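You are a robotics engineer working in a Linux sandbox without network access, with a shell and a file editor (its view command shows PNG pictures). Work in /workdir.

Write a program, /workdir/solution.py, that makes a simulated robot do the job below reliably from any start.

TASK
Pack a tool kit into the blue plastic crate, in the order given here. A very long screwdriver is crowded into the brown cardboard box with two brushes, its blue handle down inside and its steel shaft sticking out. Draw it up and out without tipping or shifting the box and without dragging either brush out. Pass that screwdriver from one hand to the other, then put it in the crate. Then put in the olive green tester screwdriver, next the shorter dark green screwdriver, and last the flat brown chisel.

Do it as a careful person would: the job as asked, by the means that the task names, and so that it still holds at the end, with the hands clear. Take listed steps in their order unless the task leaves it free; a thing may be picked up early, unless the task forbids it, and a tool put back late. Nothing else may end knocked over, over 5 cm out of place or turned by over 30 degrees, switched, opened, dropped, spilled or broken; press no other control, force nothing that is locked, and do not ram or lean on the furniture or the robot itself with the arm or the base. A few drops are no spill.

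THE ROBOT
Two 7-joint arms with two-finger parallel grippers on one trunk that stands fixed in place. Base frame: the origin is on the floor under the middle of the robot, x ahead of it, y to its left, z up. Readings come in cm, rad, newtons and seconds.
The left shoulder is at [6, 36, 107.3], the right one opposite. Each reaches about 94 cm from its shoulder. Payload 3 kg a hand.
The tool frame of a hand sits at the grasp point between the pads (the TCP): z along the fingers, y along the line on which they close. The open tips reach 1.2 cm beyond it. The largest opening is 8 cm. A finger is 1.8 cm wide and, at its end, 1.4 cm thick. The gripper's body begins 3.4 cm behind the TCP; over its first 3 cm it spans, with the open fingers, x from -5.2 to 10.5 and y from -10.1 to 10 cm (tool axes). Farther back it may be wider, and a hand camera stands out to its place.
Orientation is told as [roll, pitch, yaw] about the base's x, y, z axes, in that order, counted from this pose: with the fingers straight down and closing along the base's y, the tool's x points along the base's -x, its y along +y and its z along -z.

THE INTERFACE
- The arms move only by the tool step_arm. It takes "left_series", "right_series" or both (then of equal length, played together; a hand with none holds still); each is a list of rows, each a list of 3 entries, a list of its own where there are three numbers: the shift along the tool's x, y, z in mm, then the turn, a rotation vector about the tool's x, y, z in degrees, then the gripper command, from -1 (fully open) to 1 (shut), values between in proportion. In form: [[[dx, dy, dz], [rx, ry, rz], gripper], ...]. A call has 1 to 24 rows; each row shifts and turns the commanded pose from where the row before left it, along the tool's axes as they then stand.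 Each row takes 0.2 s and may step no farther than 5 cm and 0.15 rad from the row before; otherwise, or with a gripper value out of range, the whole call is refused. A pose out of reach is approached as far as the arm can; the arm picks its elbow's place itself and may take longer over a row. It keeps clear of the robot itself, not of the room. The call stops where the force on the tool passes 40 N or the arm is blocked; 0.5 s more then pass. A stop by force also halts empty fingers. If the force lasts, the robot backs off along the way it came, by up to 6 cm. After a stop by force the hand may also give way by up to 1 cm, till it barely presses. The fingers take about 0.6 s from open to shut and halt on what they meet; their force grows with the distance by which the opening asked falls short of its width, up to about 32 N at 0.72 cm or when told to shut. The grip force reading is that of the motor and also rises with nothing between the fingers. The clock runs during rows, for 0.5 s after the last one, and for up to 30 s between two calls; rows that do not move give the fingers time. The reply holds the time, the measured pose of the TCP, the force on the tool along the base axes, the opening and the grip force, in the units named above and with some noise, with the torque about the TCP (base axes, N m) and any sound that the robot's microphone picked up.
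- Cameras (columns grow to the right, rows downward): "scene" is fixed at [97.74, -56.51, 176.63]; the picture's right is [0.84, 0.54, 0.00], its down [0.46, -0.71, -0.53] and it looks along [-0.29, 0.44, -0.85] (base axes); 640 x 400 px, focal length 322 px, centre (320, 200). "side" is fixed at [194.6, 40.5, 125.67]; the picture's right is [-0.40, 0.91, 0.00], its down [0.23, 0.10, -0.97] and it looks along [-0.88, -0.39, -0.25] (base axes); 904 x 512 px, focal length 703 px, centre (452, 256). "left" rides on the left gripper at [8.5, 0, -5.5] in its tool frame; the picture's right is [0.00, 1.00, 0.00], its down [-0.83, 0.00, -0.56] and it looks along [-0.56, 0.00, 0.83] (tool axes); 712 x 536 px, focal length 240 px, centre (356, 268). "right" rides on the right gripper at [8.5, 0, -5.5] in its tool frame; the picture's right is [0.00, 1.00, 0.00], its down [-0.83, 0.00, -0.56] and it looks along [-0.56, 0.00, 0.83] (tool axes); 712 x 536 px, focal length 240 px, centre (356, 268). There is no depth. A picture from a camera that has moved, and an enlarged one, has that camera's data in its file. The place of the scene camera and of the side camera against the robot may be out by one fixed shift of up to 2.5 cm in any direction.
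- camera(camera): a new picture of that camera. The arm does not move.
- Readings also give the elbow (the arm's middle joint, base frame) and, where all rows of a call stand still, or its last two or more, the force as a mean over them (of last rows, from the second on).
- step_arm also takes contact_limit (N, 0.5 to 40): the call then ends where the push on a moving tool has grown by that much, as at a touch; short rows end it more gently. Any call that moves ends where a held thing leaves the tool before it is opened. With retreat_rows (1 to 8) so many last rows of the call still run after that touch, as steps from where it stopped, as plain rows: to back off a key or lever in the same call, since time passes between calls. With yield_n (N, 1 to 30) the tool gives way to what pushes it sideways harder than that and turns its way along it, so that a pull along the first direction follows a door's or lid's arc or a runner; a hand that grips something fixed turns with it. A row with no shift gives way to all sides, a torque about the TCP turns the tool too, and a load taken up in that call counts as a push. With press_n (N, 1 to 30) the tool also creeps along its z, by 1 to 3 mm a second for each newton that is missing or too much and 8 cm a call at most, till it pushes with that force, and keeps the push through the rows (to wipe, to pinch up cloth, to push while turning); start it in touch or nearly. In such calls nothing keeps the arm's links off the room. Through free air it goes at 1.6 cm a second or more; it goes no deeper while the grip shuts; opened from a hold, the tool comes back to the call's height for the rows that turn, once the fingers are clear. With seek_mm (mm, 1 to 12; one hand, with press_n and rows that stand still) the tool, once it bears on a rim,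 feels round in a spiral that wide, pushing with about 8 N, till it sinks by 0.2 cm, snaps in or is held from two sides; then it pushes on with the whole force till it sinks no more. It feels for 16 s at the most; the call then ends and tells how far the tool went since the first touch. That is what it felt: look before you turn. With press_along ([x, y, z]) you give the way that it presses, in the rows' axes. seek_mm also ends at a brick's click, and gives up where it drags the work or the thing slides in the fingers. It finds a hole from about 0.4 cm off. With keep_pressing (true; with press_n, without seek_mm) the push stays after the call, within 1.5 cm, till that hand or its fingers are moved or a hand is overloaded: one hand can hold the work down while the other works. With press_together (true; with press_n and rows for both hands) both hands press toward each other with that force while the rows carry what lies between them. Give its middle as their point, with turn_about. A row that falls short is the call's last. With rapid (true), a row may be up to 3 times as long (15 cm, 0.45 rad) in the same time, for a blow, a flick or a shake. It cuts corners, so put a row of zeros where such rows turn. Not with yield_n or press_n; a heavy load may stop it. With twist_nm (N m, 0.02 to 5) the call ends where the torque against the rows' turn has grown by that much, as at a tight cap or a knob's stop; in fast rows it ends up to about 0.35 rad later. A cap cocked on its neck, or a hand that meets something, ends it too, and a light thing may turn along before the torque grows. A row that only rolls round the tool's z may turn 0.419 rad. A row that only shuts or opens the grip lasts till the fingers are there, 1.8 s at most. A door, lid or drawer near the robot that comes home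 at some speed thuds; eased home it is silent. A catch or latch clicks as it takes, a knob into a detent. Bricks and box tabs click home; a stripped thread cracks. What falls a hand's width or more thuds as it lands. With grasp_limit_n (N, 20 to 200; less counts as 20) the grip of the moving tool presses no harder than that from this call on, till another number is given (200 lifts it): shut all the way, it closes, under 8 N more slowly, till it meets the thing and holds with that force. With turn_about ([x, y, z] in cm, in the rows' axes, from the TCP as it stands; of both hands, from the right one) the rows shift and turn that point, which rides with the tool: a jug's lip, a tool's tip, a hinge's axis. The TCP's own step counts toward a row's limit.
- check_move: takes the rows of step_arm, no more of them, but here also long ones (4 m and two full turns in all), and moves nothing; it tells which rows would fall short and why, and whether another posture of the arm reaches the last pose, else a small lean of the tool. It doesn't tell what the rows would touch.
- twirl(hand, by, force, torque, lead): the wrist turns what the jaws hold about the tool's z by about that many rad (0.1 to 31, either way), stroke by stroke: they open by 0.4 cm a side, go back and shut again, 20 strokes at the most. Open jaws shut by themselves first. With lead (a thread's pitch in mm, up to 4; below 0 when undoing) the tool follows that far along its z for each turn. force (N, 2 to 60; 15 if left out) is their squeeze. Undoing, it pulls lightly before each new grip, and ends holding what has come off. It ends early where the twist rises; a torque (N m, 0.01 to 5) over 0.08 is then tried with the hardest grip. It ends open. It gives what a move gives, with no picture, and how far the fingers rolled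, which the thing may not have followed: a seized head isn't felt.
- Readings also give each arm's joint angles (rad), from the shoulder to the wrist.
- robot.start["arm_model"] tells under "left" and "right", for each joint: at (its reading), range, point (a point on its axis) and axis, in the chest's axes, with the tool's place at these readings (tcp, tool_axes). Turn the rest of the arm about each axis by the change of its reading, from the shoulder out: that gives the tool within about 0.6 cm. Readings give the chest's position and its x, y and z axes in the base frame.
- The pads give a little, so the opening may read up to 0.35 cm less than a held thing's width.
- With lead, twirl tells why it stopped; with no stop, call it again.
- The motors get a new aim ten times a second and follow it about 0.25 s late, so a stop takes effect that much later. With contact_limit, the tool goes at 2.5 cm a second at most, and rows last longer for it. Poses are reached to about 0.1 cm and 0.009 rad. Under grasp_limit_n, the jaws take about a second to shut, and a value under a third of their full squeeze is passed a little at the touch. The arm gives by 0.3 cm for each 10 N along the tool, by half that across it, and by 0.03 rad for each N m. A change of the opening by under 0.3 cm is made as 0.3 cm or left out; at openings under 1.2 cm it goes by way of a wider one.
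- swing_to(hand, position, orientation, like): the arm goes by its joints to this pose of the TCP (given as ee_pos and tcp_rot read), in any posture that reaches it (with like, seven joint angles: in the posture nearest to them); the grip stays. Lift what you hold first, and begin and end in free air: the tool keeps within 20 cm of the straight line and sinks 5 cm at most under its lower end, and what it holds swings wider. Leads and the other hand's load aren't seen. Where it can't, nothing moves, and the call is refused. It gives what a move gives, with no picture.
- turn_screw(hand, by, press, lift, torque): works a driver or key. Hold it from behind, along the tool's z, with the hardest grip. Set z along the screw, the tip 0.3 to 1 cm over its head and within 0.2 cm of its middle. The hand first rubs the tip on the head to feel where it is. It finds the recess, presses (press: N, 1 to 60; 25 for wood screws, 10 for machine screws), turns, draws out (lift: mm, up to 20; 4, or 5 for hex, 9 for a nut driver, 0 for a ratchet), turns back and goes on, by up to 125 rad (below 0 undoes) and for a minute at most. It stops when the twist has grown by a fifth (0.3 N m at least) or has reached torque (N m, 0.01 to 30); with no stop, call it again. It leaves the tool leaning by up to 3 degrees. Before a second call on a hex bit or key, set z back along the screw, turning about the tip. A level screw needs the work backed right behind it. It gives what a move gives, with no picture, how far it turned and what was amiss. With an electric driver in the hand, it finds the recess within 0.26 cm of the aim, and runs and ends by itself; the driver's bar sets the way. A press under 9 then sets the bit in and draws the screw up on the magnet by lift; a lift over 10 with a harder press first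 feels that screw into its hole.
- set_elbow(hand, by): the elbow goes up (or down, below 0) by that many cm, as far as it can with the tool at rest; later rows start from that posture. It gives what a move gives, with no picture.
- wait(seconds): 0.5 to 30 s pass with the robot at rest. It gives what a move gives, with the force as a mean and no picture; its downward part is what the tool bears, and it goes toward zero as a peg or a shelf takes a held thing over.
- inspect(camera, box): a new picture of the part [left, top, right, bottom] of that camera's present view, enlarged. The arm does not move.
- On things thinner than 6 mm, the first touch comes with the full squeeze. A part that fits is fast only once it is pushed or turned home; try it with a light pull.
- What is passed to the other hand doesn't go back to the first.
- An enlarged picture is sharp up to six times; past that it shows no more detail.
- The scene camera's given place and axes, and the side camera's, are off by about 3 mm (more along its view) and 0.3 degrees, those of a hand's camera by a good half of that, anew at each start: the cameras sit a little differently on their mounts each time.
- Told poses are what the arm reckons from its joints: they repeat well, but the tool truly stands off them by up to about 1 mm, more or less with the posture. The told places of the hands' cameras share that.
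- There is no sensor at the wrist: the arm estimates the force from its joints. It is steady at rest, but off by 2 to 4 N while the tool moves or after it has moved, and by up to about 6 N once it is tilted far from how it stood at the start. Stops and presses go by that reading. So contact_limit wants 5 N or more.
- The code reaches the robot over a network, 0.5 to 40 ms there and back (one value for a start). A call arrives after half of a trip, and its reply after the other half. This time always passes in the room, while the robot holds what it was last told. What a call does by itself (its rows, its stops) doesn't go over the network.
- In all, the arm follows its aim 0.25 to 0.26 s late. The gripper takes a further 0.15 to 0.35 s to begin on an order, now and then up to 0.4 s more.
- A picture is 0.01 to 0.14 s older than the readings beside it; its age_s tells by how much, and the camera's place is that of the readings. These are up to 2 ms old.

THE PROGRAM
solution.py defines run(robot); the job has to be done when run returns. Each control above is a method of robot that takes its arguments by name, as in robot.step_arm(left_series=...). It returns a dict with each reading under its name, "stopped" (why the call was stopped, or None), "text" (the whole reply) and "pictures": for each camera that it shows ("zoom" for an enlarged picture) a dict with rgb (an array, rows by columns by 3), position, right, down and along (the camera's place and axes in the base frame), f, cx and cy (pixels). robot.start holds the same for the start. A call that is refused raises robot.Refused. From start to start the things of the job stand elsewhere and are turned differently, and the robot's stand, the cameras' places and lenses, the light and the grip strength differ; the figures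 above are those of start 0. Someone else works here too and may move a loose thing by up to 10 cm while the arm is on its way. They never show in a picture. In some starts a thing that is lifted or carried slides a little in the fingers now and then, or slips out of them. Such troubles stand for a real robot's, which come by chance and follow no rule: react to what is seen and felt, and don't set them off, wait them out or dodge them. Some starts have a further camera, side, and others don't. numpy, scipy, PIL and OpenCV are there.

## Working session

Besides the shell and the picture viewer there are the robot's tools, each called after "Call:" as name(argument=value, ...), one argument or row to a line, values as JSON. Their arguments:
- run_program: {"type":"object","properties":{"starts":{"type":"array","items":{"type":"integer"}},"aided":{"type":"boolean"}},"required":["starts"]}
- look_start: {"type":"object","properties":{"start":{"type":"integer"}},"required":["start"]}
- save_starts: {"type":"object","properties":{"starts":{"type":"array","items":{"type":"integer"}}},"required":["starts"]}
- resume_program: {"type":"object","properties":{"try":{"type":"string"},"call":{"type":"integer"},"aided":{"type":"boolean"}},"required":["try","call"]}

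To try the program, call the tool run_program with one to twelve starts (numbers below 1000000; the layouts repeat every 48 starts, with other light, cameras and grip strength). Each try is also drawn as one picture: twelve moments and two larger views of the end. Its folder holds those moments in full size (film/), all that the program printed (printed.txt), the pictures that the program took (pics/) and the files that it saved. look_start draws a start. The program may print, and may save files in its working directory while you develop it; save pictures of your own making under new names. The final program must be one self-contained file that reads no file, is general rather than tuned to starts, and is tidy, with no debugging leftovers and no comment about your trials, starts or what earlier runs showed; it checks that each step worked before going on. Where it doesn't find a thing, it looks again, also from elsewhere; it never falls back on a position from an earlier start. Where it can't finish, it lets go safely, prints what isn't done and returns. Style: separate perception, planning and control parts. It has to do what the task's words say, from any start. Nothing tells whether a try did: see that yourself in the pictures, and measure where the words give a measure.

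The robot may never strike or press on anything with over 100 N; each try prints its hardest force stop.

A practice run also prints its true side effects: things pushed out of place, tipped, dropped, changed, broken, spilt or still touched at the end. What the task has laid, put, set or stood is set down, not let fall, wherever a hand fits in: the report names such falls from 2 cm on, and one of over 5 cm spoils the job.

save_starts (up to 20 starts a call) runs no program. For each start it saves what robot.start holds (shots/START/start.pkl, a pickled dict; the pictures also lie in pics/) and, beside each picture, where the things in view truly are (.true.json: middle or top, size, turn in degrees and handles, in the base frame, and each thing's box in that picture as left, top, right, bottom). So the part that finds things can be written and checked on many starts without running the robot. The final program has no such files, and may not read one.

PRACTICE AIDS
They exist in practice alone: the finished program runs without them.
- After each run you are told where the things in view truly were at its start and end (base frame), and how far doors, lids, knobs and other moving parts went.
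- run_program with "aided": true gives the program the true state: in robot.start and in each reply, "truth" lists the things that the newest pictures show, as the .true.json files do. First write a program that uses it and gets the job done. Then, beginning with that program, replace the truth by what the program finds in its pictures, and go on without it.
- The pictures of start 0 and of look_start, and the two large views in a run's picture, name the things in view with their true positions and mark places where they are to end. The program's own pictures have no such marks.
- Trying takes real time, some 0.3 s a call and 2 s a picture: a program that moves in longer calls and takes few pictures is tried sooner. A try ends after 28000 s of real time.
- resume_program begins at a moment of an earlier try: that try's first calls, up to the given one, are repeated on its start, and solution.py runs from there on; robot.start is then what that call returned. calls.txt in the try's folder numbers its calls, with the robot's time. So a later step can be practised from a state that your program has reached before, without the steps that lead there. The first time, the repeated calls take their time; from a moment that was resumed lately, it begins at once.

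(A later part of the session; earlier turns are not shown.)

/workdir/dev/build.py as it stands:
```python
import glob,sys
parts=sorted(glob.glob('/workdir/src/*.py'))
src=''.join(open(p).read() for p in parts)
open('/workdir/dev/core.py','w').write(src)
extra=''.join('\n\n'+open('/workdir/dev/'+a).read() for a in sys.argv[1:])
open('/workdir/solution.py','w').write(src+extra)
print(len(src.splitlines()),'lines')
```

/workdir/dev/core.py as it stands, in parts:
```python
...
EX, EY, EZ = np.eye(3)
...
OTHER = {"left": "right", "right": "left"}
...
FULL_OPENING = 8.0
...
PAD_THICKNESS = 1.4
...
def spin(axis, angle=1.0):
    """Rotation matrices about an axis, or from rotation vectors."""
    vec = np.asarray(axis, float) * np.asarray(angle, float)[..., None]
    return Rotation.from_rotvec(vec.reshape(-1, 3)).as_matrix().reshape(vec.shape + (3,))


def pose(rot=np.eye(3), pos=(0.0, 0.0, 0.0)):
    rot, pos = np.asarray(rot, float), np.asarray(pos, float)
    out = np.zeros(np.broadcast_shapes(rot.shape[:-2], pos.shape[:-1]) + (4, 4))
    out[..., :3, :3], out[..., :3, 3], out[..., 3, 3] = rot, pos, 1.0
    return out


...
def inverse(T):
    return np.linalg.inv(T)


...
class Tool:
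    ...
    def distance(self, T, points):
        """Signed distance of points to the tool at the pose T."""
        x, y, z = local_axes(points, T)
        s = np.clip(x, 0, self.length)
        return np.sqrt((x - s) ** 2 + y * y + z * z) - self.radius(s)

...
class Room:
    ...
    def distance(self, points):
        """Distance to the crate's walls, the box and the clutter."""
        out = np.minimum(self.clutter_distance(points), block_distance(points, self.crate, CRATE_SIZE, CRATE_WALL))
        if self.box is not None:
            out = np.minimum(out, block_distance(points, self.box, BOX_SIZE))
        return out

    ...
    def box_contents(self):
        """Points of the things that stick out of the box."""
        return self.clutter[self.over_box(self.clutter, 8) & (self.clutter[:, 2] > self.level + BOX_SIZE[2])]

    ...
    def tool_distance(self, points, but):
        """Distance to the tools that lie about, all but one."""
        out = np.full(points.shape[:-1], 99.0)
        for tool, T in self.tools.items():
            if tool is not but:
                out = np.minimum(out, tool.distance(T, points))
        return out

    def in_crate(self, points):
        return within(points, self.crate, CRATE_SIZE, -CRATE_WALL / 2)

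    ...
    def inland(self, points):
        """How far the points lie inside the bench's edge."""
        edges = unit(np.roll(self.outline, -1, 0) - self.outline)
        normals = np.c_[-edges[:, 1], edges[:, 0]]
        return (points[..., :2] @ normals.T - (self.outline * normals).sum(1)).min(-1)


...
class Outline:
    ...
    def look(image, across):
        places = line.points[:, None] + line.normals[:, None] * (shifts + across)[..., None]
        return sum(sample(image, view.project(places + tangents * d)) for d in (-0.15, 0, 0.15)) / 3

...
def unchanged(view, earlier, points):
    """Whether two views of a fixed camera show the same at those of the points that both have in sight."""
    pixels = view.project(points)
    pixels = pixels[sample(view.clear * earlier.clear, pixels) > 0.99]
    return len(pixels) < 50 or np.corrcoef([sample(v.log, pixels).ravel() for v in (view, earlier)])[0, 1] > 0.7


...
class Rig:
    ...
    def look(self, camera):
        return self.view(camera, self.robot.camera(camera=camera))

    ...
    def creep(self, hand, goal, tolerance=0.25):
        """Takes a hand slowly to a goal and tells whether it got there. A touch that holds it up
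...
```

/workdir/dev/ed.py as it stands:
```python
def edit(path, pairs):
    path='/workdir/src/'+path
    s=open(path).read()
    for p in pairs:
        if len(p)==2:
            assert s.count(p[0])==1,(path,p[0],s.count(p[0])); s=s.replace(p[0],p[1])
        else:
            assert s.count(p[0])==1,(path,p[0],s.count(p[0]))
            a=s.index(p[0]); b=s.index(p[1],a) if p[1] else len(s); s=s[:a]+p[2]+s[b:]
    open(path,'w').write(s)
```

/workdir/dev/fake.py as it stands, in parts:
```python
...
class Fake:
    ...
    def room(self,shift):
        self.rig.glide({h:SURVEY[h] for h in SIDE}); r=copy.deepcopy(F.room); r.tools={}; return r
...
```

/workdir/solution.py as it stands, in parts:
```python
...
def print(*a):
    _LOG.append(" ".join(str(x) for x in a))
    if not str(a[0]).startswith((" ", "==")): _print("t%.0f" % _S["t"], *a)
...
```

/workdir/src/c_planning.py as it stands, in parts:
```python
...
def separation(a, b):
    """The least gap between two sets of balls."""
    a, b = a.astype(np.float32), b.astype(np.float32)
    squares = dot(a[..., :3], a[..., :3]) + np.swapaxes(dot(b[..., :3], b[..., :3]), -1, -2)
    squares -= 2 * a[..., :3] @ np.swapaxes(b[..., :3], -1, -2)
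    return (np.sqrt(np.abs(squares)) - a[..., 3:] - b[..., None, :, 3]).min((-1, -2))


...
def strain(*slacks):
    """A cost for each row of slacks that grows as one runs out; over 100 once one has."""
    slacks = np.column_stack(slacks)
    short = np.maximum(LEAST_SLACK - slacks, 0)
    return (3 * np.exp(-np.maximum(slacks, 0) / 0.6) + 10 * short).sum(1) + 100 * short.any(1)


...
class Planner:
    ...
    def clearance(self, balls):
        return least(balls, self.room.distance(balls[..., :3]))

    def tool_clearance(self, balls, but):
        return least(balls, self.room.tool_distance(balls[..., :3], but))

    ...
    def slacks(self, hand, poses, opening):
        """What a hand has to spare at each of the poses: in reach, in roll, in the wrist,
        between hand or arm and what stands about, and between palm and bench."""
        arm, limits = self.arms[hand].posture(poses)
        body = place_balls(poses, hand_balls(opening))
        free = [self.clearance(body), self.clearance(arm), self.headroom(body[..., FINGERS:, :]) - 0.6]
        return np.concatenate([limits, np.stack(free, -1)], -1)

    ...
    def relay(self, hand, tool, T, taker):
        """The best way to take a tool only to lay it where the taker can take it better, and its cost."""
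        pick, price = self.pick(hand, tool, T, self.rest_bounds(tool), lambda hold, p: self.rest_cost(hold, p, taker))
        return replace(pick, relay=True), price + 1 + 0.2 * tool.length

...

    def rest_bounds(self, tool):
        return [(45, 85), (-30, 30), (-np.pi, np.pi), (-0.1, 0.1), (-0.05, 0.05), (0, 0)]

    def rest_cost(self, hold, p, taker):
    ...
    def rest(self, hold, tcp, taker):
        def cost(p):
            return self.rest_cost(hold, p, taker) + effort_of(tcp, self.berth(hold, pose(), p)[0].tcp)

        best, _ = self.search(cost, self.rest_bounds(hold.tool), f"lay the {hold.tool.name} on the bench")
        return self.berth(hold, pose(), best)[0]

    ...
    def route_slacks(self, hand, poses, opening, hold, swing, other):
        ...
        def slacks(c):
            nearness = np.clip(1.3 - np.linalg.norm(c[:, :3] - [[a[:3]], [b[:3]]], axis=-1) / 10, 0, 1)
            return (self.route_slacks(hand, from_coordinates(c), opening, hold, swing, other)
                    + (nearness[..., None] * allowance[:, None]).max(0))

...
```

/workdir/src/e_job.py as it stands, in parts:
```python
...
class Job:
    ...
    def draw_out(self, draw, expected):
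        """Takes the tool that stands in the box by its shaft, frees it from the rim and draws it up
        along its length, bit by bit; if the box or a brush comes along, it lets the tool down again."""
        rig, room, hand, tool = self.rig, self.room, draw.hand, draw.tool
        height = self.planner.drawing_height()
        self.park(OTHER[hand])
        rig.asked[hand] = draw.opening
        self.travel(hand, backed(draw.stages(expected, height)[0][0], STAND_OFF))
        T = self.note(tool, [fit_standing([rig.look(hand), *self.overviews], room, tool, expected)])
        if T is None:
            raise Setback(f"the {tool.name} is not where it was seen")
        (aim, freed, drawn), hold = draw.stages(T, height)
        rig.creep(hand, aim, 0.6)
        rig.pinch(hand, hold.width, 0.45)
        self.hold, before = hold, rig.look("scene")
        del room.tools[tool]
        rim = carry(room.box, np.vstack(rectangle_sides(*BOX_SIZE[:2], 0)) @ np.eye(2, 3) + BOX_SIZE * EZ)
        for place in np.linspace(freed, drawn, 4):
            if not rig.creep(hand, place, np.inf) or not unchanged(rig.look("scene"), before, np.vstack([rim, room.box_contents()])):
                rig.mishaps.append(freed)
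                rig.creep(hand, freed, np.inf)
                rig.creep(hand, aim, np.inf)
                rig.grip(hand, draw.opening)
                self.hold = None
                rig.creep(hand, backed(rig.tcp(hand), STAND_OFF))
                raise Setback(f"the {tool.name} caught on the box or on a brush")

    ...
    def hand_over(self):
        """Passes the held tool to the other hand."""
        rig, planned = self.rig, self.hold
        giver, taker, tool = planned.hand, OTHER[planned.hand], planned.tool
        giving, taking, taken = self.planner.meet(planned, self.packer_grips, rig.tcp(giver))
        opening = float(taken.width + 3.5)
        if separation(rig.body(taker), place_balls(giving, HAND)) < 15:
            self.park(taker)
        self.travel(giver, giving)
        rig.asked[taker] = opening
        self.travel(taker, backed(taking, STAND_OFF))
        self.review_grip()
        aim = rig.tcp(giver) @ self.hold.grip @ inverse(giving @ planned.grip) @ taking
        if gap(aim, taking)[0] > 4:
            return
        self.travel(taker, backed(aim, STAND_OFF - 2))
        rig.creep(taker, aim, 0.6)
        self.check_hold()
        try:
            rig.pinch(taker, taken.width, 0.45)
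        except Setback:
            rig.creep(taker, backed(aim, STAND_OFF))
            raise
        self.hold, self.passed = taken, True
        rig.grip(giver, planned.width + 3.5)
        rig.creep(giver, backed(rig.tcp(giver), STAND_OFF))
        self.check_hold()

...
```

```bash
cd /workdir; sed -n 1,330p src/b_perception.py
```

```text
# =============================================================================
# Perception
# =============================================================================

def ramp(x, low, high):
    return np.clip((x - low) / (high - low), 0, 1)


def sample(image, pixels):
    """Bilinear values of an image at pixels (..., 2)."""
    grid = pixels.reshape(pixels.shape[0], -1, 2).astype(np.float32)
    values = cv2.remap(image, grid, None, cv2.INTER_LINEAR, borderMode=cv2.BORDER_CONSTANT)
    return values.reshape(pixels.shape[:-1] + image.shape[2:])


def chroma(log_rgb):
    """Green against magenta, and blue against red, of logarithmic RGB values (..., 3)."""
    r, g, b = np.moveaxis(log_rgb, -1, 0)
    return 2 * g - r - b, b - r


def colour_match(log_rgb, name):
    """How well white-balanced logarithmic RGB values fit a colour, from 0 to 1."""
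    green, blue = chroma(log_rgb)
    if name == "blue":
        return ramp(blue, 0.22, 0.45) * ramp(green, 0.05, -0.08)
    if name == "deep blue":
        return ramp(blue, 0.78, 1.04)
    if name == "green":
        return ramp(green, 0.08, 0.24) * ramp(blue, 0.05, 0.17)
    if name == "olive":
        return ramp(green, 0.08, 0.2) * ramp(blue, 0.19, 0.07)
    return ramp(green, -0.06, 0.0) * ramp(green, 0.2, 0.12) * ramp(blue, 0.02, -0.08)


def colour_cast(view):
    """A camera's tint, taken from the grey surfaces that fill most of a wide view."""
    tints = np.c_[chroma(view.log[::4, ::4][view.clear[::4, ::4] > 0])]
    grey = np.array([0.05, -0.2])
    for radius in (0.35, 0.25, 0.15, 0.12, 0.12):
        distances = np.linalg.norm(tints - grey, axis=1)
        grey = np.median(tints[distances <= max(radius, np.percentile(distances, 5))], axis=0)
    return np.array([-grey[1], grey[0], grey[1]], np.float32) / 2


class View:
    """A picture with its camera, and a mask of the pixels that the robot does not hide."""

    def __init__(self, picture, cast=0.0):
        self.rgb = np.asarray(picture["rgb"])
        self.eye = np.asarray(picture["position"], float)
        self.focal = float(picture["f"])
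        lens = [[self.focal, 0, picture["cx"] - 0.5], [0, self.focal, picture["cy"] - 0.5], [0, 0, 1]]
        self.matrix = np.array(lens) @ np.array([picture[k] for k in ("right", "down", "along")])
        self.size = self.rgb.shape[1::-1]
        self.log = np.log(cv2.GaussianBlur(self.rgb.astype(np.float32), (0, 0), 0.7) + 12) - cast
        self.clear = np.ones(self.rgb.shape[:2], np.float32)

    def project(self, points):
        p = (points - self.eye) @ self.matrix.T
        return p[..., :2] / np.maximum(p[..., 2:], 0.05)

    def depth(self, points):
        return (points - self.eye) @ self.matrix[2]

    def homography(self, z):
        """Maps (x, y) on the level z to pixels."""
        return self.matrix @ np.array([[1, 0, -self.eye[0]], [0, 1, -self.eye[1]], [0, 0, z - self.eye[2]]])

    def blank_solid(self, mask, points):
        """Clears from a mask what the convex solid with these corners covers."""
        a, b = (points[k] for k in np.triu_indices(len(points), 1))
        da, db = self.depth(a) - 0.5, self.depth(b) - 0.5
        cut = da * db < 0
        crossings = a[cut] + (b - a)[cut] * (da[cut] / (da - db)[cut])[:, None]
        ahead = np.vstack([points[self.depth(points) >= 0.5], crossings])
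        if len(ahead) > 2:
            pixels = np.clip(self.project(ahead), -2e4, 2e4).astype(np.int32)
            cv2.fillConvexPoly(mask, cv2.convexHull(pixels), 0)

    def blank_balls(self, mask, balls):
        balls = balls[self.depth(balls[:, :3]) > balls[:, 3]]
        rays = balls[:, :3] - self.eye
        depths = self.depth(balls[:, :3])
        radii = self.focal * balls[:, 3] * np.linalg.norm(rays, axis=1) / depths ** 2
        for (u, v), radius in zip(self.project(balls[:, :3]), radii):
            if abs(u) < 4000 and abs(v) < 4000 and radius < 1500:
                cv2.circle(mask, (int(u), int(v)), int(radius) + 1, 0, -1)

    def blank_hand(self, tcp, opening):
        """Masks the hand that carries this camera."""
        self.blank_solid(self.clear, carry(tcp, corners((-2.2, -10.2, -6), (2.2, 10.2, -3.4))))
        for side in (-1, 1):
            y = opening / 2
            pad = corners((-1.05, y - 0.15, -0.7), (1.05, y + 1.55, 1.3))
            root = corners((-1.2, y + 0.9, -3.6), (1.2, y + 2.8, -2.2))
            for solid in (pad, np.vstack([pad[::2], root])):
                self.blank_solid(self.clear, carry(tcp, solid * (1, side, 1)))

    def open_to_bench(self, room):
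        """The mask of pixels in which neither robot, walls, box nor clutter hide the bench."""
        mask = self.clear.copy()
        high = CRATE_SIZE * (0.5, 0.5, 1)
        for axis, side in itertools.product((0, 1), (-1, 1)):
            low = -high * (1, 1, 0)
            low[axis] = high[axis] - CRATE_WALL
            self.blank_solid(mask, carry(room.crate, corners(low, high) * (side, side, 1)))
        if room.box is not None:
            high = BOX_SIZE * (0.5, 0.5, 1)
            self.blank_solid(mask, carry(room.box, corners(-high * (1, 1, 0), high)))
        points = room.clutter[::1 + len(room.clutter) // 6000]
        self.blank_balls(mask, np.c_[points, np.full(len(points), 0.5)])
        return mask


class Chart:
    """A grid of square cells on a level; rows run along y, columns along x."""

    def __init__(self, low, high, cell):
        self.low, self.cell = np.asarray(low, float), cell
        self.size = tuple(np.ceil((np.asarray(high) - low) / cell).astype(int))

    def warp(self, view, image, z):
        to_level = [[self.cell, 0, self.low[0]], [0, self.cell, self.low[1]], [0, 0, 1]]
        out = cv2.warpPerspective(image, view.homography(z) @ to_level, self.size,
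                                  flags=cv2.INTER_LINEAR | cv2.WARP_INVERSE_MAP)
        out[view.depth(self.points(z)) < 1] = 0
        return out

    def points(self, z):
        rows, columns = np.indices(self.size[::-1])
        return np.dstack([self.place(np.dstack([columns, rows])), np.full(rows.shape, z)])

    def place(self, cells):
        return self.low + np.asarray(cells) * self.cell

    def count(self, points):
        cells = np.round((points[:, :2] - self.low) / self.cell).astype(int)
        cells = cells[((cells >= 0) & (cells < self.size)).all(1)]
        counts = np.zeros(self.size[::-1], np.float32)
        np.add.at(counts, (cells[:, 1], cells[:, 0]), 1)
        return counts

    def mean_over(self, image, offsets):
        """For each cell, the mean of an image at the given (x, y) offsets from it."""
        reach = int(np.abs(offsets).max() / self.cell) + 2
        kernel = Chart((-reach * self.cell,) * 2, ((reach + 0.5) * self.cell,) * 2, self.cell).count(offsets)
        return cv2.filter2D(image, -1, kernel / kernel.sum(), borderType=cv2.BORDER_CONSTANT)


def rectangle_sides(length, width, yaw, step=0.2):
    """Points along the two long and the two short sides of a rectangle."""
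    rot = spin(EZ, yaw)[:2, :2]
    along, across = (np.arange(step / 2, d, step) - d / 2 for d in (length, width))
    sides = [np.c_[along, np.full_like(along, k * width / 2)] for k in (-1, 1)]
    sides += [np.c_[np.full_like(across, k * length / 2), across] for k in (-1, 1)]
    return [side @ rot.T for side in sides]


# ---- depth ------------------------------------------------------------------

def stereo_cloud(centre, around, planes=96):
    """Points and their colours, from a view and four views shifted crosswise round it."""
    def detail(view):
        return view.log - cv2.GaussianBlur(view.log, (0, 0), 4)

    def window(image):
        return cv2.blur(cv2.transform(image, np.ones((1, 3), np.float32)), (7, 7))

    nearness = np.linspace(1 / (centre.eye[2] + 30), 1 / 15, planes)
    own = detail(centre)
    own_power = window(own * own) + 3e-4
    layers = [np.dstack([detail(view), view.clear]) for view in around]
    agreement = np.empty((planes,) + centre.clear.shape, np.float16)
    for k, z in enumerate(centre.eye[2] - 1 / nearness):
        scores = []
        for view, layer in zip(around, layers):
            moved = cv2.warpPerspective(layer, view.homography(z) @ inverse(centre.homography(z)),
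                                        centre.size, flags=cv2.INTER_LINEAR | cv2.WARP_INVERSE_MAP)
            seen = cv2.cvtColor(moved, cv2.COLOR_RGBA2RGB)
            score = 2 * window(own * seen) / (own_power + window(seen * seen))
            scores.append(np.where(moved[..., 3] > 0.99, score, -1))
        agreement[k] = (np.maximum(scores[0], scores[2]) + np.maximum(scores[1], scores[3])) / 2
    peak = np.clip(agreement.argmax(0), 1, planes - 2)
    below, best, above = (np.take_along_axis(agreement, peak[None] + d, 0)[0].astype(float) for d in (-1, 0, 1))
    plane = peak + np.clip(0.5 * (below - above) / np.minimum(below - 2 * best + above, -1e-6), -0.5, 0.5)
    rival, breadth = np.full(best.shape, -1.0), np.maximum(peak / 4.5 - 2, 3)
    for k in range(planes):
        rival = np.maximum(rival, np.where(np.abs(peak - k) > breadth, agreement[k], -1))
    sure = (best > 0.65) & (best - rival > 0.12) & (peak < planes - 2) & (centre.clear > 0)
    patches = np.where(sure, plane * 16, -16).astype(np.int16)
    cv2.filterSpeckles(patches, -16, 60, 12)
    v, u = np.nonzero(patches > 0)
    rays = np.c_[u, v, np.ones(len(u))] @ inverse(centre.matrix).T
    drop = 1 / np.interp(plane[v, u], np.arange(planes), nearness)
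    downward = rays[:, 2] < -0.25 * np.linalg.norm(rays, axis=1)
    points = centre.eye + rays * (drop / np.maximum(-rays[:, 2], 1e-3))[:, None]
    return points[downward], centre.log[v, u][downward]


def find_bench(points):
    """The bench's level and its outline, counter-clockwise."""
    counts, edges = np.histogram(points[:, 2], np.arange(40, 105, 0.5))
    level = edges[ndimage.uniform_filter1d(counts, 3).argmax()]
    for _ in range(3):
        level = np.median(points[np.abs(points[:, 2] - level) < 1.2, 2])
    chart = Chart((20, -80), (125, 80), 1.0)
    filled = chart.count(points[np.abs(points[:, 2] - level) < 1.0]) > 3
    labels, _ = ndimage.label(ndimage.binary_dilation(filled, iterations=2))
    filled &= np.bincount(labels[filled], minlength=labels.max() + 1)[labels] > 60
    if filled.sum() < 200:
        raise Setback("the bench was not found")
    cells = np.argwhere(filled)[:, ::-1].astype(np.int32)
    return level, chart.place(cv2.convexHull(cells, clockwise=False)[:, 0])


def find_rim(points, length, width):
    """Middle, yaw and covered share of the rectangle that runs best through the points."""
    chart = Chart((30, -70), (135, 75), 0.25)
    filled = np.minimum(cv2.GaussianBlur(np.minimum(chart.count(points), 2), (0, 0), 1.3), 0.8) / 0.8
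    best = (-1.0, None, None)
    for yaw in np.radians(np.arange(0, 180, 1.5)):
        score = chart.mean_over(filled, np.vstack(rectangle_sides(length, width, yaw)))
        score -= 0.5 * chart.mean_over(filled, np.vstack(rectangle_sides(length + 3, width + 3, yaw)))
        _, top, _, cell = cv2.minMaxLoc(score)
        if top > best[0]:
            best = (top, chart.place(cell), yaw)
    return best


def heaps(points):
    """For each point, the number of the heap of touching points that it belongs to."""
    cells = np.round((points - points.min(0, initial=np.inf)) / Room.CELL).astype(int) // 2
    grid = np.zeros(cells.max(0, initial=0) + 1, bool)
    grid[tuple(cells.T)] = True
    return ndimage.label(grid, np.ones((3, 3, 3)))[0][tuple(cells.T)]


def find_clutter(points, level, crate, box):
    """Points that fill all else that stands on the bench or reaches over it."""
    points = points[(points[:, 2] > level + 2.8) & (points[:, 2] < level + 45)]
    points = points[block_distance(points, crate, CRATE_SIZE) > 2.0]
    if box is not None:
        points = points[block_distance(points, box, BOX_SIZE) > 1.3]
    cells, counts = np.unique(np.round(points / Room.CELL).astype(int), axis=0, return_counts=True)
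    points = cells[counts > 1] * Room.CELL
    heap = heaps(points)
    points = points[np.bincount(heap)[heap] > 12]
    overhanging = points[:, 2] > level + BOX_SIZE[2] - 3
    bottom = np.where(overhanging, points[:, 2] - 1.8, level)
    columns = [points[points[:, 2] - d >= bottom] - d * EZ for d in np.arange(0, BOX_SIZE[2], Room.CELL)]
    return np.unique(np.round(np.vstack(columns), 2), axis=0)


def true_clutter(room):
    """The room's clutter without the small heaps that glints on its tools have added."""
    heap, apart = heaps(room.clutter), room.tool_distance(room.clutter, None)
    return room.clutter[np.isin(heap, heap[apart > 5.5])]


def build_room(points, colours, views):
    """The room's model from a stereo cloud and the views that it came from."""
    level, outline = find_bench(points)
    height = points[:, 2] - level
    blue = colour_match(colours, "blue") > 0.5
    rim = blue & (np.abs(height - CRATE_SIZE[2] + 1) < 2.5)
    share, middle, yaw = find_rim(points[rim], *CRATE_SIZE[:2] - CRATE_WALL)
    if share < 0.25:
        raise Setback("the crate was not found")
    crate = pose(spin(EZ, yaw), (*middle, level))
    crate, share = fit_crate(views, crate)
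    if not share > 0.3:
        raise Setback("the crate's outline does not fit")
    loose = ~(blue & within(points, crate, CRATE_SIZE, 4.0))
    handle = points[loose & blue & (height < 5)]
    if len(handle):
        loose &= (height > 5) | (spatial.cKDTree(handle).query(points, distance_upper_bound=2.0)[0] > 2.0)
    rim = loose & ~blue & (np.abs(height - BOX_SIZE[2] + 0.4) < 1.2)
    share, middle, yaw = find_rim(points[rim], *BOX_SIZE[:2] - 0.6)
    box = pose(spin(EZ, yaw), (*middle, level)) if share > 0.3 else None
    return Room(level, outline, crate, box, find_clutter(points[loose], level, crate, box))


# ---- outline fitting --------------------------------------------------------

LEAST_EDGES, SURE_EDGES = 0.28, 0.62
LEAST_SCORE, SURE_SCORE = 0.33, 0.45
BARE_SHAFT = 11.0
STEPS = 41
MIDDLE = STEPS // 2


@dataclass
class Outline:
    """Points on a thing's outline as seen from one eye."""
    points: np.ndarray
    normals: np.ndarray
    parts: np.ndarray     # which side or end each point belongs to
    tinted: np.ndarray    # whether the thing's own colour lies just inside the point


def contrast(difference):
    return np.linalg.norm(difference, axis=-1) + 1.5 * np.std(difference, axis=-1)


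def edge_profiles(view, mask, line, colour, reach):
    """How much each outline point looks like an edge at each shift along its normal,
    and whether the point is in view."""
    rays = line.points - view.eye
    half = np.maximum(0.9 * np.linalg.norm(rays, axis=1)[:, None] / view.focal, max(reach / 18, 0.05))
    tangents = unit(np.cross(line.normals, rays))[:, None]
    shifts = np.linspace(-reach, reach, STEPS)

    def look(image, across):
        places = line.points[:, None] + line.normals[:, None] * (shifts + across)[..., None]
        return sum(sample(image, view.project(places + tangents * d)) for d in (-0.15, 0, 0.15)) / 3

    step = contrast(look(view.log, -half) - look(view.log, half))
    edge = step / (step + 0.18)
    if line.tinted.any():
        inner, outer = (colour_match(look(view.log, side * 1.6 * half), colour) for side in (-1, 1))
        edge = np.where(line.tinted[:, None], (edge + np.maximum(inner - outer, 0)) / 2, edge)
    clear = look(mask, 0 * half) > 0.99
    return edge * clear, clear[:, MIDDLE] & (view.depth(line.points) > 1)


def fit_outline(views, masks, outline, colour, T, pivot, freedoms, reaches):
    """Moves the pose T within its freedoms till its outline lies on the pictures' edges.
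```

```bash
cd /workdir; sed -n 331,660p src/b_perception.py
```

```text
    A freedom is a shift and a turn about the pivot, sized to the range that is searched."""
    freedoms = np.asarray(freedoms, float)
    trials = np.random.default_rng(0).normal(0, 0.45, (1500, len(freedoms)))
    for reach in reaches:
        scale = reach / reaches[0]
        tables, slopes = [], []
        for view, mask in zip(views, masks):
            line = outline(T, view.eye)
            edge, seen = edge_profiles(view, mask, line, colour, reach)
            tables.append(edge[seen])
            slopes.append((np.c_[line.normals, np.cross(line.points - pivot, line.normals)] @ freedoms.T)[seen])
        table, slope = np.vstack(tables), np.vstack(slopes) * scale / reach * MIDDLE
        table[:, [0, -1]] = 0
        best = np.zeros(len(freedoms))
        for spread in (1.0, 0.35, 0.12):
            tried = np.vstack([best, best + trials * spread])
            index = np.clip(np.rint(tried @ slope.T).astype(int) + MIDDLE, 0, STEPS - 1)
            total = table[np.arange(len(table)), index].sum(1)
            best = tried[np.argmax(total - 0.01 * total.max() * (tried ** 2).sum(1))]
        move = best * scale @ freedoms
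        T = pose(spin(move[3:]), pivot + move[:3]) @ shifted(T, -pivot)
        pivot = pivot + move[:3]
    return T


def outline_match(views, masks, outline, colour, T, slack):
    """For each part of an outline that is in view, how far its edges stand out from
    their surroundings; and the share of the outline that the first view shows."""
    shifts = np.linspace(-1.2, 1.2, STEPS)
    parts, matches, shown = [], [], []
    for view, mask in zip(views, masks):
        line = outline(T, view.eye)
        edge, seen = edge_profiles(view, mask, line, colour, 1.2)
        match = edge[:, np.abs(shifts) < slack].max(1) - 0.7 * edge[:, shifts > slack + 0.4].mean(1)
        parts.append(line.parts[seen])
        matches.append(match[seen])
        shown.append(seen.mean())
    parts, matches = np.concatenate(parts), np.concatenate(matches)
    return {k: matches[parts == k].mean() for k in np.unique(parts) if np.sum(parts == k) > 2}, shown[0]


def level_freedoms(T, along, across, turn):
    forward = spin(EZ, heading(T))
    return [np.r_[forward[:, 0] * along, 0, 0, 0], np.r_[forward[:, 1] * across, 0, 0, 0],
            np.r_[0, 0, 0, EZ * turn]]


def crate_outline(T, eye):
    """The crate's outer edges as they stand against the bench: the rim's, or the foot's."""
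    local_eye = (eye - T[:3, 3]) @ T[:3, :3]
    points, normals = [], []
    for axis, side in itertools.product((0, 1), (-1, 1)):
        outward, along = np.eye(3)[axis] * side, np.eye(3)[1 - axis]
        half = CRATE_SIZE[axis] / 2
        if local_eye @ outward - half < 0.04 * (local_eye[2] - CRATE_SIZE[2]):
            middle = outward * half + EZ * (CRATE_SIZE[2] - 0.4)
        else:
            middle = outward * (half - 0.3) + 0.4 * EZ
        line = middle + np.linspace(-1, 1, 20)[:, None] * along * (CRATE_SIZE[1 - axis] / 2 - 3.5)
        across = unit(np.cross(along, line - local_eye))
        points.append(line)
        normals.append(across * np.sign(across @ outward)[:, None])
    return Outline(carry(T, np.vstack(points)), np.vstack(normals) @ T[:3, :3].T,
                   np.repeat(np.arange(4), 20), np.ones(80, bool))


def crate_match(views, T, masks=None):
    """How well the crate fits at T; 0 if too little of it is in view."""
    match, _ = outline_match(views, masks or [view.clear for view in views], crate_outline, "blue", T, 0.55)
    ends, sides = ([m for k, m in match.items() if k // 2 == axis] for axis in (0, 1))
    return min(np.mean(ends), np.mean(sides)) if ends and sides else 0.0


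def fit_crate(views, T, rise=0.0):
    """The crate's pose near T, its height free by rise, and how well it fits."""
    freedoms = level_freedoms(T, 2.0, 2.0, 0.08) + [np.r_[EZ * rise, 0, 0, 0]]
    T = fit_outline(views, [view.clear for view in views], crate_outline, "blue", T, T[:3, 3], freedoms, (2.0, 1.5))
    return T, crate_match(views, T)


def seek_crate(view, T, span, turn=0.0, rise=0.0):
    """The crate's pose within a span and a turn of T, and how well it fits."""
    shifts = np.linspace(-span, span, int(span) + 1)
    starts = [T @ pose(spin(EZ, yaw), (x, y, 0)) for x, y, yaw
              in zip(*combinations(shifts, shifts, np.linspace(-turn, turn, int(turn / 0.06) + 1)))]
    starts.sort(key=lambda start: -crate_match([view], start))
    return max((fit_crate([view], start, rise) for start in starts[:12]), key=lambda fit: fit[1])


def follow_crate(view, earlier, T):
    """The crate's new pose if it has left the pose T, at which an earlier view of the same camera shows it."""
    masks = [view.clear * earlier.clear]
    if crate_match([view], T, masks) >= crate_match([earlier], T, masks) - 0.3:
        return None
    moved, match = seek_crate(view, T, 11, 0.36)
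    fresh = match > max(0.5, crate_match([earlier], moved, masks) + 0.3)
    return moved if fresh and np.dot(gap(moved, T), (1, 20)) > 1.5 else None


def end_on(eye, tool, T):
    """Whether an eye sees a tool's handle so nearly from one end that its place along the axis is lost."""
    return abs(unit(tool.point(T, tool.handle / 2) - eye) @ T[:3, 0]) > 0.8


def tool_outline(tool):
    """A function that gives a tool's outline. Its parts: the two sides, the ends, the shaft."""
    s = np.linspace(0.4, tool.handle - 0.3, 22)
    if not tool.flat:
        s = np.r_[s, np.linspace(tool.handle + 0.8, tool.length - 0.6, 10 + int(tool.length / 3))]
    widening = (tool.radius(s + 0.2) - tool.radius(s - 0.2)) / 0.4

    def outline(T, eye):
        axis = T[:3, 0]
        centres = tool.point(T, np.r_[s, 0, tool.handle]) + T[:3, 2] * tool.lying * tool.flat
        rays = unit(centres - eye)
        across = unit(np.cross(axis, rays))
        ahead = np.cross(rays, across)
        spoke = T[:3, 1] * np.sign(across @ T[:3, 1])[:, None] if tool.flat else across
        points, normals, parts = [], [], []
        for part, side in enumerate((-1, 1)):
            points.append(centres[:-2] + side * spoke[:-2] * tool.radius(s)[:, None])
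            normals.append(unit(side * across[:-2] - ahead[:-2] * widening[:, None]))
            parts.append(np.where(s < tool.handle, part, 3))
        for k, side, radius in ((-2, -1, tool.radius(0)), (-1, 1, tool.radius(tool.handle))):
            if end_on(eye, tool, T):
                continue
            bulge = 0 if tool.flat else radius * abs(rays[k] @ axis)
            spread = np.linspace(-0.6, 0.6, 6)[:, None] * spoke[k] * radius
            points.append(centres[k] + side * ahead[k] * bulge + spread)
            normals.append(np.tile(side * ahead[k], (6, 1)))
            parts.append(np.full(6, 2))
        parts = np.concatenate(parts)
        return Outline(np.vstack(points), np.vstack(normals), parts, (parts < 3) & (not tool.flat))

    return outline


@dataclass
class Sighting:
    pose: np.ndarray
    score: float      # how well the part in view fits, in outline and in colour
    edges: float      # how well its outline alone fits
    shown: float      # the share of the outline that is in view
    shaft: float = 0  # how plainly its shaft is seen


def fit_tool(view, mask, tool, T, freedoms, reaches, pivot):
    outline = tool_outline(tool)
    T = fit_outline([view], [mask], outline, tool.colour, T, pivot, freedoms, reaches)
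    match, shown = outline_match([view], [mask], outline, tool.colour, T, 0.2)
    if not match:
        return Sighting(T, 0.0, 0.0, 0.0)
    spine = tool.point(T, np.linspace(0.1, 0.9, 12) * tool.handle) + T[:3, 2] * tool.lying * tool.flat
    skin = view.project(np.vstack([spine + T[:3, 1] * k * tool.radius(2.0) for k in (-0.5, 0, 0.5)]))
    colours, tint = sample(view.log, skin)[sample(mask, skin) > 0.99], 1.0
    if len(colours) > 5:
        mottled = tool.flat * ramp(colours.mean(1).std(), 0.19, 0.28)
        tint = ramp(colour_match(colours, tool.colour).mean(), 0.3, 0.7) * (1 - mottled / 2)
    edges = np.mean(list(match.values()))
    return Sighting(T, tint * (edges + min(match.values())) / 2, edges, shown, tint * match.get(3, 0))


def as_seen(tool, in_crate):
    """The tool with the colour that tells it from the ground that it lies on."""
    return replace(tool, colour="deep blue") if in_crate and tool.colour == "blue" else tool


def fit_lying(view, mask, room, tool, T):
    freedoms = level_freedoms(T, 0.0 if end_on(view.eye, tool, T) else 1.6, 1.0, 2.5 / tool.length)
    return fit_tool(view, mask, as_seen(tool, room.in_crate(tool.point(T))), T, freedoms, (1.6, 0.8, 0.4),
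                    tool.point(T, tool.handle / 2))


# ---- finding the tools ------------------------------------------------------

def handle_guesses(tool, view, mask, chart, z):
    """Middles and headings of the tool, from patches of its handle's colour."""
    patch = chart.warp(view, colour_match(view.log, tool.colour) * mask, z) > 0.5
    patch = cv2.morphologyEx(patch.astype(np.uint8), cv2.MORPH_CLOSE, np.ones((3, 3)))
    patch = cv2.morphologyEx(patch, cv2.MORPH_OPEN, np.ones((3, 3)))
    count, labels, stats, _ = cv2.connectedComponentsWithStats(patch)
    share = stats[:, cv2.CC_STAT_AREA] * chart.cell ** 2 / (tool.handle * 2 * tool.radius(tool.handle / 2))
    fitting = [k for k in range(1, count) if 0.25 < share[k] < 2.5]
    for k in sorted(fitting, key=lambda k: abs(np.log(share[k])))[:3]:
        points = chart.place(np.argwhere(labels == k)[:, ::-1])
        axis = np.linalg.eigh(np.cov(points.T))[1][:, 1]
        for way in (axis, -axis):
            yield points.mean(0) + way * (tool.length - tool.handle) / 2, np.arctan2(way[1], way[0])


def bar_guesses(tool, view, mask, chart, z):
    """Middles and headings of the tool, from calm rectangles of its size with edges all round."""
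    layers = np.dstack([chart.warp(view, view.log, z), chart.warp(view, mask, z)])
    length, half = int(tool.length / chart.cell), round(tool.radius(0) / chart.cell)
    side = int(np.hypot(*chart.size))
    found = []
    for degrees in range(0, 180, 3):
        turn = cv2.getRotationMatrix2D((chart.size[0] / 2, chart.size[1] / 2), degrees, 1)
        turn[:, 2] += (side - np.array(chart.size)) / 2
        turned = cv2.warpAffine(layers, turn, (side, side))
        steps = []
        for axis, window in ((0, (5, 1)), (1, (1, 5))):
            smooth = cv2.blur(turned, window)
            before, after = np.roll(smooth, 1, axis), np.roll(smooth, -1, axis)
            step = np.sqrt(cv2.transform((after - before) ** 2, np.float32([[1, 1, 1, 0]])))
            steps.append(step / (step + 0.12) * (np.minimum(before[..., 3], after[..., 3]) > 0.99))
        lines, ends = cv2.blur(steps[0], (length, 1)), cv2.blur(steps[1], (1, 2 * half))
        ridge, ends = cv2.dilate(lines, np.ones((3, 1))), cv2.dilate(ends, np.ones((1, 3)))
        score = np.minimum(np.roll(ridge, half, 0), np.roll(ridge, -half, 0))
        score += 0.4 * np.minimum(np.roll(ends, length // 2, 1), np.roll(ends, -(length // 2), 1))
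        score -= 0.5 * (ridge + np.roll(lines, 2 * half, 0) + np.roll(lines, -2 * half, 0))
        _, top, _, cell = cv2.minMaxLoc(score)
        found.append((top, chart.place(cv2.invertAffineTransform(turn) @ (*cell, 1)), np.radians(degrees)))
    chosen = []
    for _, middle, yaw in sorted(found, key=lambda row: -row[0]):
        if len(chosen) < 5 and all(np.linalg.norm(middle - other) > 2.5 for other, _ in chosen):
            chosen.append((middle, yaw))
    return chosen


def search_chart(view, mask, room, centre, span):
    """A chart of the part of the bench within span of the centre that a view shows, or None."""
    coarse = Chart(np.asarray(centre[:2]) - span, np.asarray(centre[:2]) + span, 1.0)
    points = coarse.points(room.level)
    points = points[(coarse.warp(view, mask, room.level) > 0.99) & (room.inland(points) > -4)]
    return Chart(points.min(0)[:2] - 1, points.max(0)[:2] + 1, 0.15) if len(points) > 20 else None


def could_lie(room, tool, T):
    """Whether a tool at T would lie neither through the crate's wall nor where another tool does."""
    inside = room.in_crate(tool.point(T, np.linspace(0, tool.length, 20)))
    spine = tool.point(T, np.linspace(0, tool.handle, 7))
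    return inside.all() == inside.any() and np.median(room.tool_distance(spine, tool)) > 0.2


def sight_tool(views, room, tool, centre, span):
    """Sightings of a tool that lies on the bench or in the crate, the best first."""
    sightings = []
    for view in views:
        mask = view.open_to_bench(room)
        chart = search_chart(view, mask, room, centre, span)
        if chart is None:
            continue
        guess = bar_guesses if tool.flat else handle_guesses
        z = room.floor(centre) + tool.lying * (1 + tool.flat)
        for looks in dict.fromkeys([tool, as_seen(tool, True)]):
            for middle, yaw in guess(looks, view, mask, chart, z):
                T = tool.lying_at(middle, yaw, room.floor(np.r_[middle, 0]))
                if room.inland(middle) > -2 and not end_on(view.eye, tool, T):
                    sightings.append(fit_lying(view, mask, room, tool, T))
    sightings = [s for s in sightings if s.shown > 0.4 and could_lie(room, tool, s.pose)]
    return sorted(sightings, key=lambda s: -s.score * min(s.shown + 0.3, 1) - s.shaft)


def sight_again(view, room, tool, T):
    """Sightings of a tool that is expected at T; the one there comes first if it is sure."""
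    there = fit_lying(view, view.open_to_bench(room), room, tool, T)
    if there.edges > SURE_EDGES and there.shown > 0.6 and not tool.flat:
        return [replace(there, score=there.edges)]
    if there.score > SURE_SCORE and there.shown > 0.15:
        return [there]
    others = sight_tool([view], room, tool, tool.point(T), 17)
    return sorted(others + [there] * bool(there.shown > 0.15), key=lambda s: -s.score - s.shaft)


def fit_standing(views, room, tool, T):
    """Fits a tool that stands on its butt in the box to the end of its shaft."""
    def outline(at, eye):
        line = tool_outline(tool)(at, eye)
        bare = local_axes(line.points, at)[0] > tool.length - BARE_SHAFT
        return Outline(*(column[bare] for column in astuple(line)))

    masks = [view.clear for view in views]
    freedoms = [np.kron(size, T[:3, axis]) for axis in (1, 2) for size in ((1.2, 0), (0, 0.1))]
    T = fit_outline(views, masks, outline, tool.colour, T, tool.point(T, tool.length - BARE_SHAFT / 2),
                    freedoms, (1.6, 0.8, 0.4))
    match, shown = outline_match(views, masks, outline, tool.colour, T, 0.2)
    score = sum(match.values())
    return Sighting(shifted(T, T[:3, 0] * (room.level + tool.radius(0) - T[2, 3]) / T[2, 0]), score, score, shown)


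def sight_standing(views, room, tool):
    """Sightings of a tool that sticks out of the box, from the lines out of it that run through clutter."""
    if room.box is None:
        return []
    rng, half = np.random.default_rng(0), BOX_SIZE[:2] / 2 - BOX_WALL
    butts, rims = (carry(room.box, np.c_[rng.uniform(-half, half, (100000, 2)), np.full(100000, z)])
                   for z in (tool.radius(0), BOX_SIZE[2]))
    axes = unit(rims - butts)
    shafts = butts + axes * np.linspace(tool.length - BARE_SHAFT, tool.length - 1, 9)[:, None, None]
    misses = np.minimum(room.clutter_distance(shafts), 2).mean(0)
    sightings = []
    for k in np.argsort(misses)[:8]:
        if misses[k] < 1.0:
            rot = spin(EZ, np.arctan2(axes[k, 1], axes[k, 0])) @ spin(EY, -np.arcsin(axes[k, 2]))
            sightings.append(fit_standing(views, room, tool, pose(rot, butts[k])))
    return sorted(sightings, key=lambda s: -s.score)


def unchanged(view, earlier, points):
    """Whether two views of a fixed camera show the same at those of the points that both have in sight."""
    pixels = view.project(points)
    pixels = pixels[sample(view.clear * earlier.clear, pixels) > 0.99]
    return len(pixels) < 50 or np.corrcoef([sample(v.log, pixels).ravel() for v in (view, earlier)])[0, 1] > 0.7


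def sight_held(view, hold, tcp):
    """A sighting, in a view from the side, of a held tool that may have slid or swung between the fingers."""
    tool, expected, closing = hold.tool, tcp @ hold.grip, tcp[:3, 1]
    step = 1.6 / hold.lever
    slides, swings = combinations(np.arange(-5, 6) * 2.0, np.arange(-int(0.9 / step), int(0.9 / step) + 1) * step)
    oddness = np.hypot(slides / 2.5, swings / 0.25)
    best, best_merit = None, -np.inf
    for k in np.argsort(oddness):
        if best and best_merit > SURE_SCORE and oddness[k] > 0.6:
            break
        T = pose(spin(closing, swings[k]), tcp[:3, 3]) @ shifted(expected, expected[:3, 0] * slides[k] - tcp[:3, 3])
        freedoms = [np.r_[T[:3, 0] * 1.5, 0, 0, 0], np.r_[np.cross(T[:3, 0], closing) * 0.8, 0, 0, 0],
                    np.r_[0, 0, 0, closing * step]]
        sighting = fit_tool(view, view.clear, tool, T, freedoms, (1.5, 0.7, 0.4), tcp[:3, 3])
        merit = sighting.score * min(sighting.shown / 0.3, 1) - 0.02 * oddness[k]
        if merit > best_merit:
            best, best_merit = sighting, merit
    return best
```

```bash
cd /workdir; python3 dev/build.py; awk 'length>120{print FILENAME":"FNR": "length": "$0}' src/*.py; python3 - <<'EOF'
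import ast,re,collections
src=open('/workdir/solution.py').read(); t=ast.parse(src)
names=collections.Counter(re.findall(r'[A-Za-z_]\w*',src))
for n in ast.walk(t):
    if isinstance(n,(ast.FunctionDef,ast.ClassDef)) and names[n.name]<2: print('unused',n.name)
    if isinstance(n,ast.Name) and isinstance(n.ctx,ast.Store) and names[n.id]<2: print('unused name',n.id,n.lineno)
    if isinstance(n,ast.Attribute) and isinstance(n.ctx,ast.Store) and names[n.attr]<2: print('unused attr',n.attr)
    if isinstance(n,ast.FunctionDef):
        st={x.id for x in ast.walk(n) if isinstance(x,ast.Name) and isinstance(x.ctx,ast.Store)}|{a.arg for a in n.args.args}
        ld={x.id for x in ast.walk(n) if isinstance(x,ast.Name) and isinstance(x.ctx,ast.Load)}
        for v in st-ld-{'_','self'}: print('local',n.name,v)
    if isinstance(n,(ast.Import,ast.ImportFrom)):
        for a in n.names:
            if names[(a.asname or a.name).split('.')[0]]<2: print('import',a.name)
EOF
```

```text
2340 lines
src/c_planning.py:154: 122:         pos = finger + rot[..., 1] * np.copysign((FULL_OPENING + PAD_THICKNESS) / 2, rot[..., 2, 1:2]) - 0.6 * rot[..., 2]
src/c_planning.py:312: 121:         return np.minimum(np.minimum(self.room.distance(points + 3 * EZ), 3 * self.room.tool_distance(points, tool)), 11)
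src/c_planning.py:407: 122:                             self.tool_clearance(balls, hold.tool) / 2, np.where(self.room.in_crate(T[..., :3, 3]), -9, 9))
src/c_planning.py:446: 124:         giver, taker = (T @ pose(spin(EX, roll)) @ inverse(h.grip) for roll, h in ((giver_roll, hold), (taker_roll, taken)))
src/c_planning.py:459: 129:         apart = [separation(a, b) for k in (0, 1) for a, b in ((arms[k][0], bodies[1 - k][0]), (bodies[k][1], bodies[1 - k][0]))]
src/c_planning.py:462: 121:         cost += strain(separation(hands[0][0], hands[1][0]) / 1.5 - 0.7, np.min(apart, 0) / 2 - 1.5, uncrossed / 8 - 0.5,
src/c_planning.py:484: 125:             price = strain(self.slacks(hand, tcp, FULL_OPENING) - (2.5, 0, 1, 3, 3, 6), separation(body, other[::4]) / 3 - 4)
src/c_planning.py:583: 122:             allowance = np.maximum(0.6 - self.route_slacks(hand, np.stack([start, goal]), opening, hold, swing, other), 0)
src/e_job.py:288: 133:             if not rig.creep(hand, place, np.inf) or not unchanged(rig.look("scene"), before, np.vstack([rim, room.box_contents()])):
local rest_bounds tool
local hand_over tool
```

```bash
cd /workdir; cat > /tmp/e.py <<'EOF'
from ed import edit
edit('c_planning.py',[
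('''        pos = finger + rot[..., 1] * np.copysign((FULL_OPENING + PAD_THICKNESS) / 2, rot[..., 2, 1:2]) - 0.6 * rot[..., 2]
''','''        to_middle = rot[..., 1] * np.copysign((FULL_OPENING + PAD_THICKNESS) / 2, rot[..., 2, 1:2])
        pos = finger + to_middle - 0.6 * rot[..., 2]
'''),
('''        return np.minimum(np.minimum(self.room.distance(points + 3 * EZ), 3 * self.room.tool_distance(points, tool)), 11)
''','''        free = np.minimum(self.room.distance(points + 3 * EZ), 3 * self.room.tool_distance(points, tool))
        return np.minimum(free, 11)
'''),
('''    def rest_bounds(self, tool):
        return [(45, 85), (-30, 30), (-np.pi, np.pi), (-0.1, 0.1), (-0.05, 0.05), (0, 0)]
''','''    REST_BOUNDS = [(45, 85), (-30, 30), (-np.pi, np.pi), (-0.1, 0.1), (-0.05, 0.05), (0, 0)]
'''),
('self.rest_bounds(tool)','self.REST_BOUNDS'),('self.rest_bounds(hold.tool)','self.REST_BOUNDS'),
('''                            self.tool_clearance(balls, hold.tool) / 2, np.where(self.room.in_crate(T[..., :3, 3]), -9, 9))
''','''                            self.tool_clearance(balls, hold.tool) / 2,
                            np.where(self.room.in_crate(T[..., :3, 3]), -9, 9))
'''),
('''        giver, taker = (T @ pose(spin(EX, roll)) @ inverse(h.grip) for roll, h in ((giver_roll, hold), (taker_roll, taken)))
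''','''        giver = T @ pose(spin(EX, giver_roll)) @ inverse(hold.grip)
        taker = T @ pose(spin(EX, taker_roll)) @ inverse(taken.grip)
'''),
('''        apart = [separation(a, b) for k in (0, 1) for a, b in ((arms[k][0], bodies[1 - k][0]), (bodies[k][1], bodies[1 - k][0]))]
''','''        apart = [separation(part, bodies[1 - k][0]) for k in (0, 1) for part in (arms[k][0], bodies[k][1])]
'''),
('''        cost += strain(separation(hands[0][0], hands[1][0]) / 1.5 - 0.7, np.min(apart, 0) / 2 - 1.5, uncrossed / 8 - 0.5,
                       self.clearance(balls) / 2 - 0.5, self.room.inland(balls).min(-1) / 4,
''','''        cost += strain(separation(hands[0][0], hands[1][0]) / 1.5 - 0.7, np.min(apart, 0) / 2 - 1.5,
                       uncrossed / 8 - 0.5, self.clearance(balls) / 2 - 0.5, self.room.inland(balls).min(-1) / 4,
'''),
('''            price = strain(self.slacks(hand, tcp, FULL_OPENING) - (2.5, 0, 1, 3, 3, 6), separation(body, other[::4]) / 3 - 4)
''','''            price = strain(self.slacks(hand, tcp, FULL_OPENING) - (2.5, 0, 1, 3, 3, 6),
                           separation(body, other[::4]) / 3 - 4)
'''),
('''            allowance = np.maximum(0.6 - self.route_slacks(hand, np.stack([start, goal]), opening, hold, swing, other), 0)
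''','''            at_ends = self.route_slacks(hand, np.stack([start, goal]), opening, hold, swing, other)
            allowance = np.maximum(0.6 - at_ends, 0)
'''),
])
edit('e_job.py',[
('''        for place in np.linspace(freed, drawn, 4):
            if not rig.creep(hand, place, np.inf) or not unchanged(rig.look("scene"), before, np.vstack([rim, room.box_contents()])):
''','''        watched = np.vstack([rim, room.box_contents()])
        for place in np.linspace(freed, drawn, 4):
            if not rig.creep(hand, place, np.inf) or not unchanged(rig.look("scene"), before, watched):
'''),
('giver, taker, tool = planned.hand, OTHER[planned.hand], planned.tool','giver, taker = planned.hand, OTHER[planned.hand]'),
])
EOF
dev/py /tmp/e.py; python3 dev/build.py x_log.py; awk 'length>120{print FILENAME":"FNR}' src/*.py; export OMP_NUM_THREADS=1 OPENBLAS_NUM_THREADS=1; (timeout 500 python3 dev/fake.py -t 1 2 3 4 5 31 > /tmp/fa.txt 2>&1 &  timeout 500 python3 dev/fake.py -v 18 36 2>&1 | grep -E "grasp long|shove|ok|FAIL" > /tmp/fb.txt; wait); cat /tmp/fa.txt /tmp/fb.txt | cut -c1-170 | head -40
```

```text
2346 lines
  1 ok   falls 0.2 0.0 0.1 0.6 hand 0.5 arm 1.5 load 1.2 other 4.8 reach 1.3 shoves 1 grasps 7 t410 cpu144 
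      Setback: the tester screwdriver no longer lies by the fingers. 
      SLIP chisel left fall 23.0 crate
  2 ok   falls 0.4 0.3 0.2 0.4 hand 0.5 arm 0.6 load 1.4 other 3.0 reach 1.1 shoves 0 grasps 6 t283 cpu22 
      Setback: the tester screwdriver no longer lies by the fingers. 
      Setback: the short screwdriver no longer lies by the fingers.
  3 ok   falls 1.6 0.3 1.6 1.4 hand 0.9 arm -0.0 load 0.4 other 3.9 reach 1.0 shoves 0 grasps 9 t382 cpu55 
      Setback: the long screwdriver no longer lies by the fingers.
  4 ok   falls 0.3 0.4 0.4 0.1 hand 1.5 arm 2.3 load 1.8 other 3.1 reach 1.8 shoves 0 grasps 6 t257 cpu27 
      SLIP chisel left fall 3.7 crate
  5 FAIL falls 18.6 0.4 0.8 1.0 hand 1.1 arm 1.1 load 2.7 other 2.8 reach 1.9 shoves 1 grasps 10 t383 cpu207 
      Setback: there is no clear way to take the long screwdriver or to push it. 
      The long screwdriver lies in the crate as it fell; no hand can take it up to set it down again. 
      SLIP long screwdriver left fall 18.6 crate
    grasp long screwdriver right 23.5
    grasp long screwdriver left 5.6
 18 ok   falls 0.0 0.4 0.3 0.5 hand 0.9 arm 1.8 load 1.2 other 4.2 reach 1.1 shoves 0 grasps 5 t213 cpu29
    grasp long screwdriver right 20.5
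    grasp long screwdriver left 5.4
 36 ok   falls 0.3 0.1 0.3 0.4 hand 0.2 arm 3.5 load -0.7 other 4.3 reach 1.3 shoves 0 grasps 5 t217 cpu23
```

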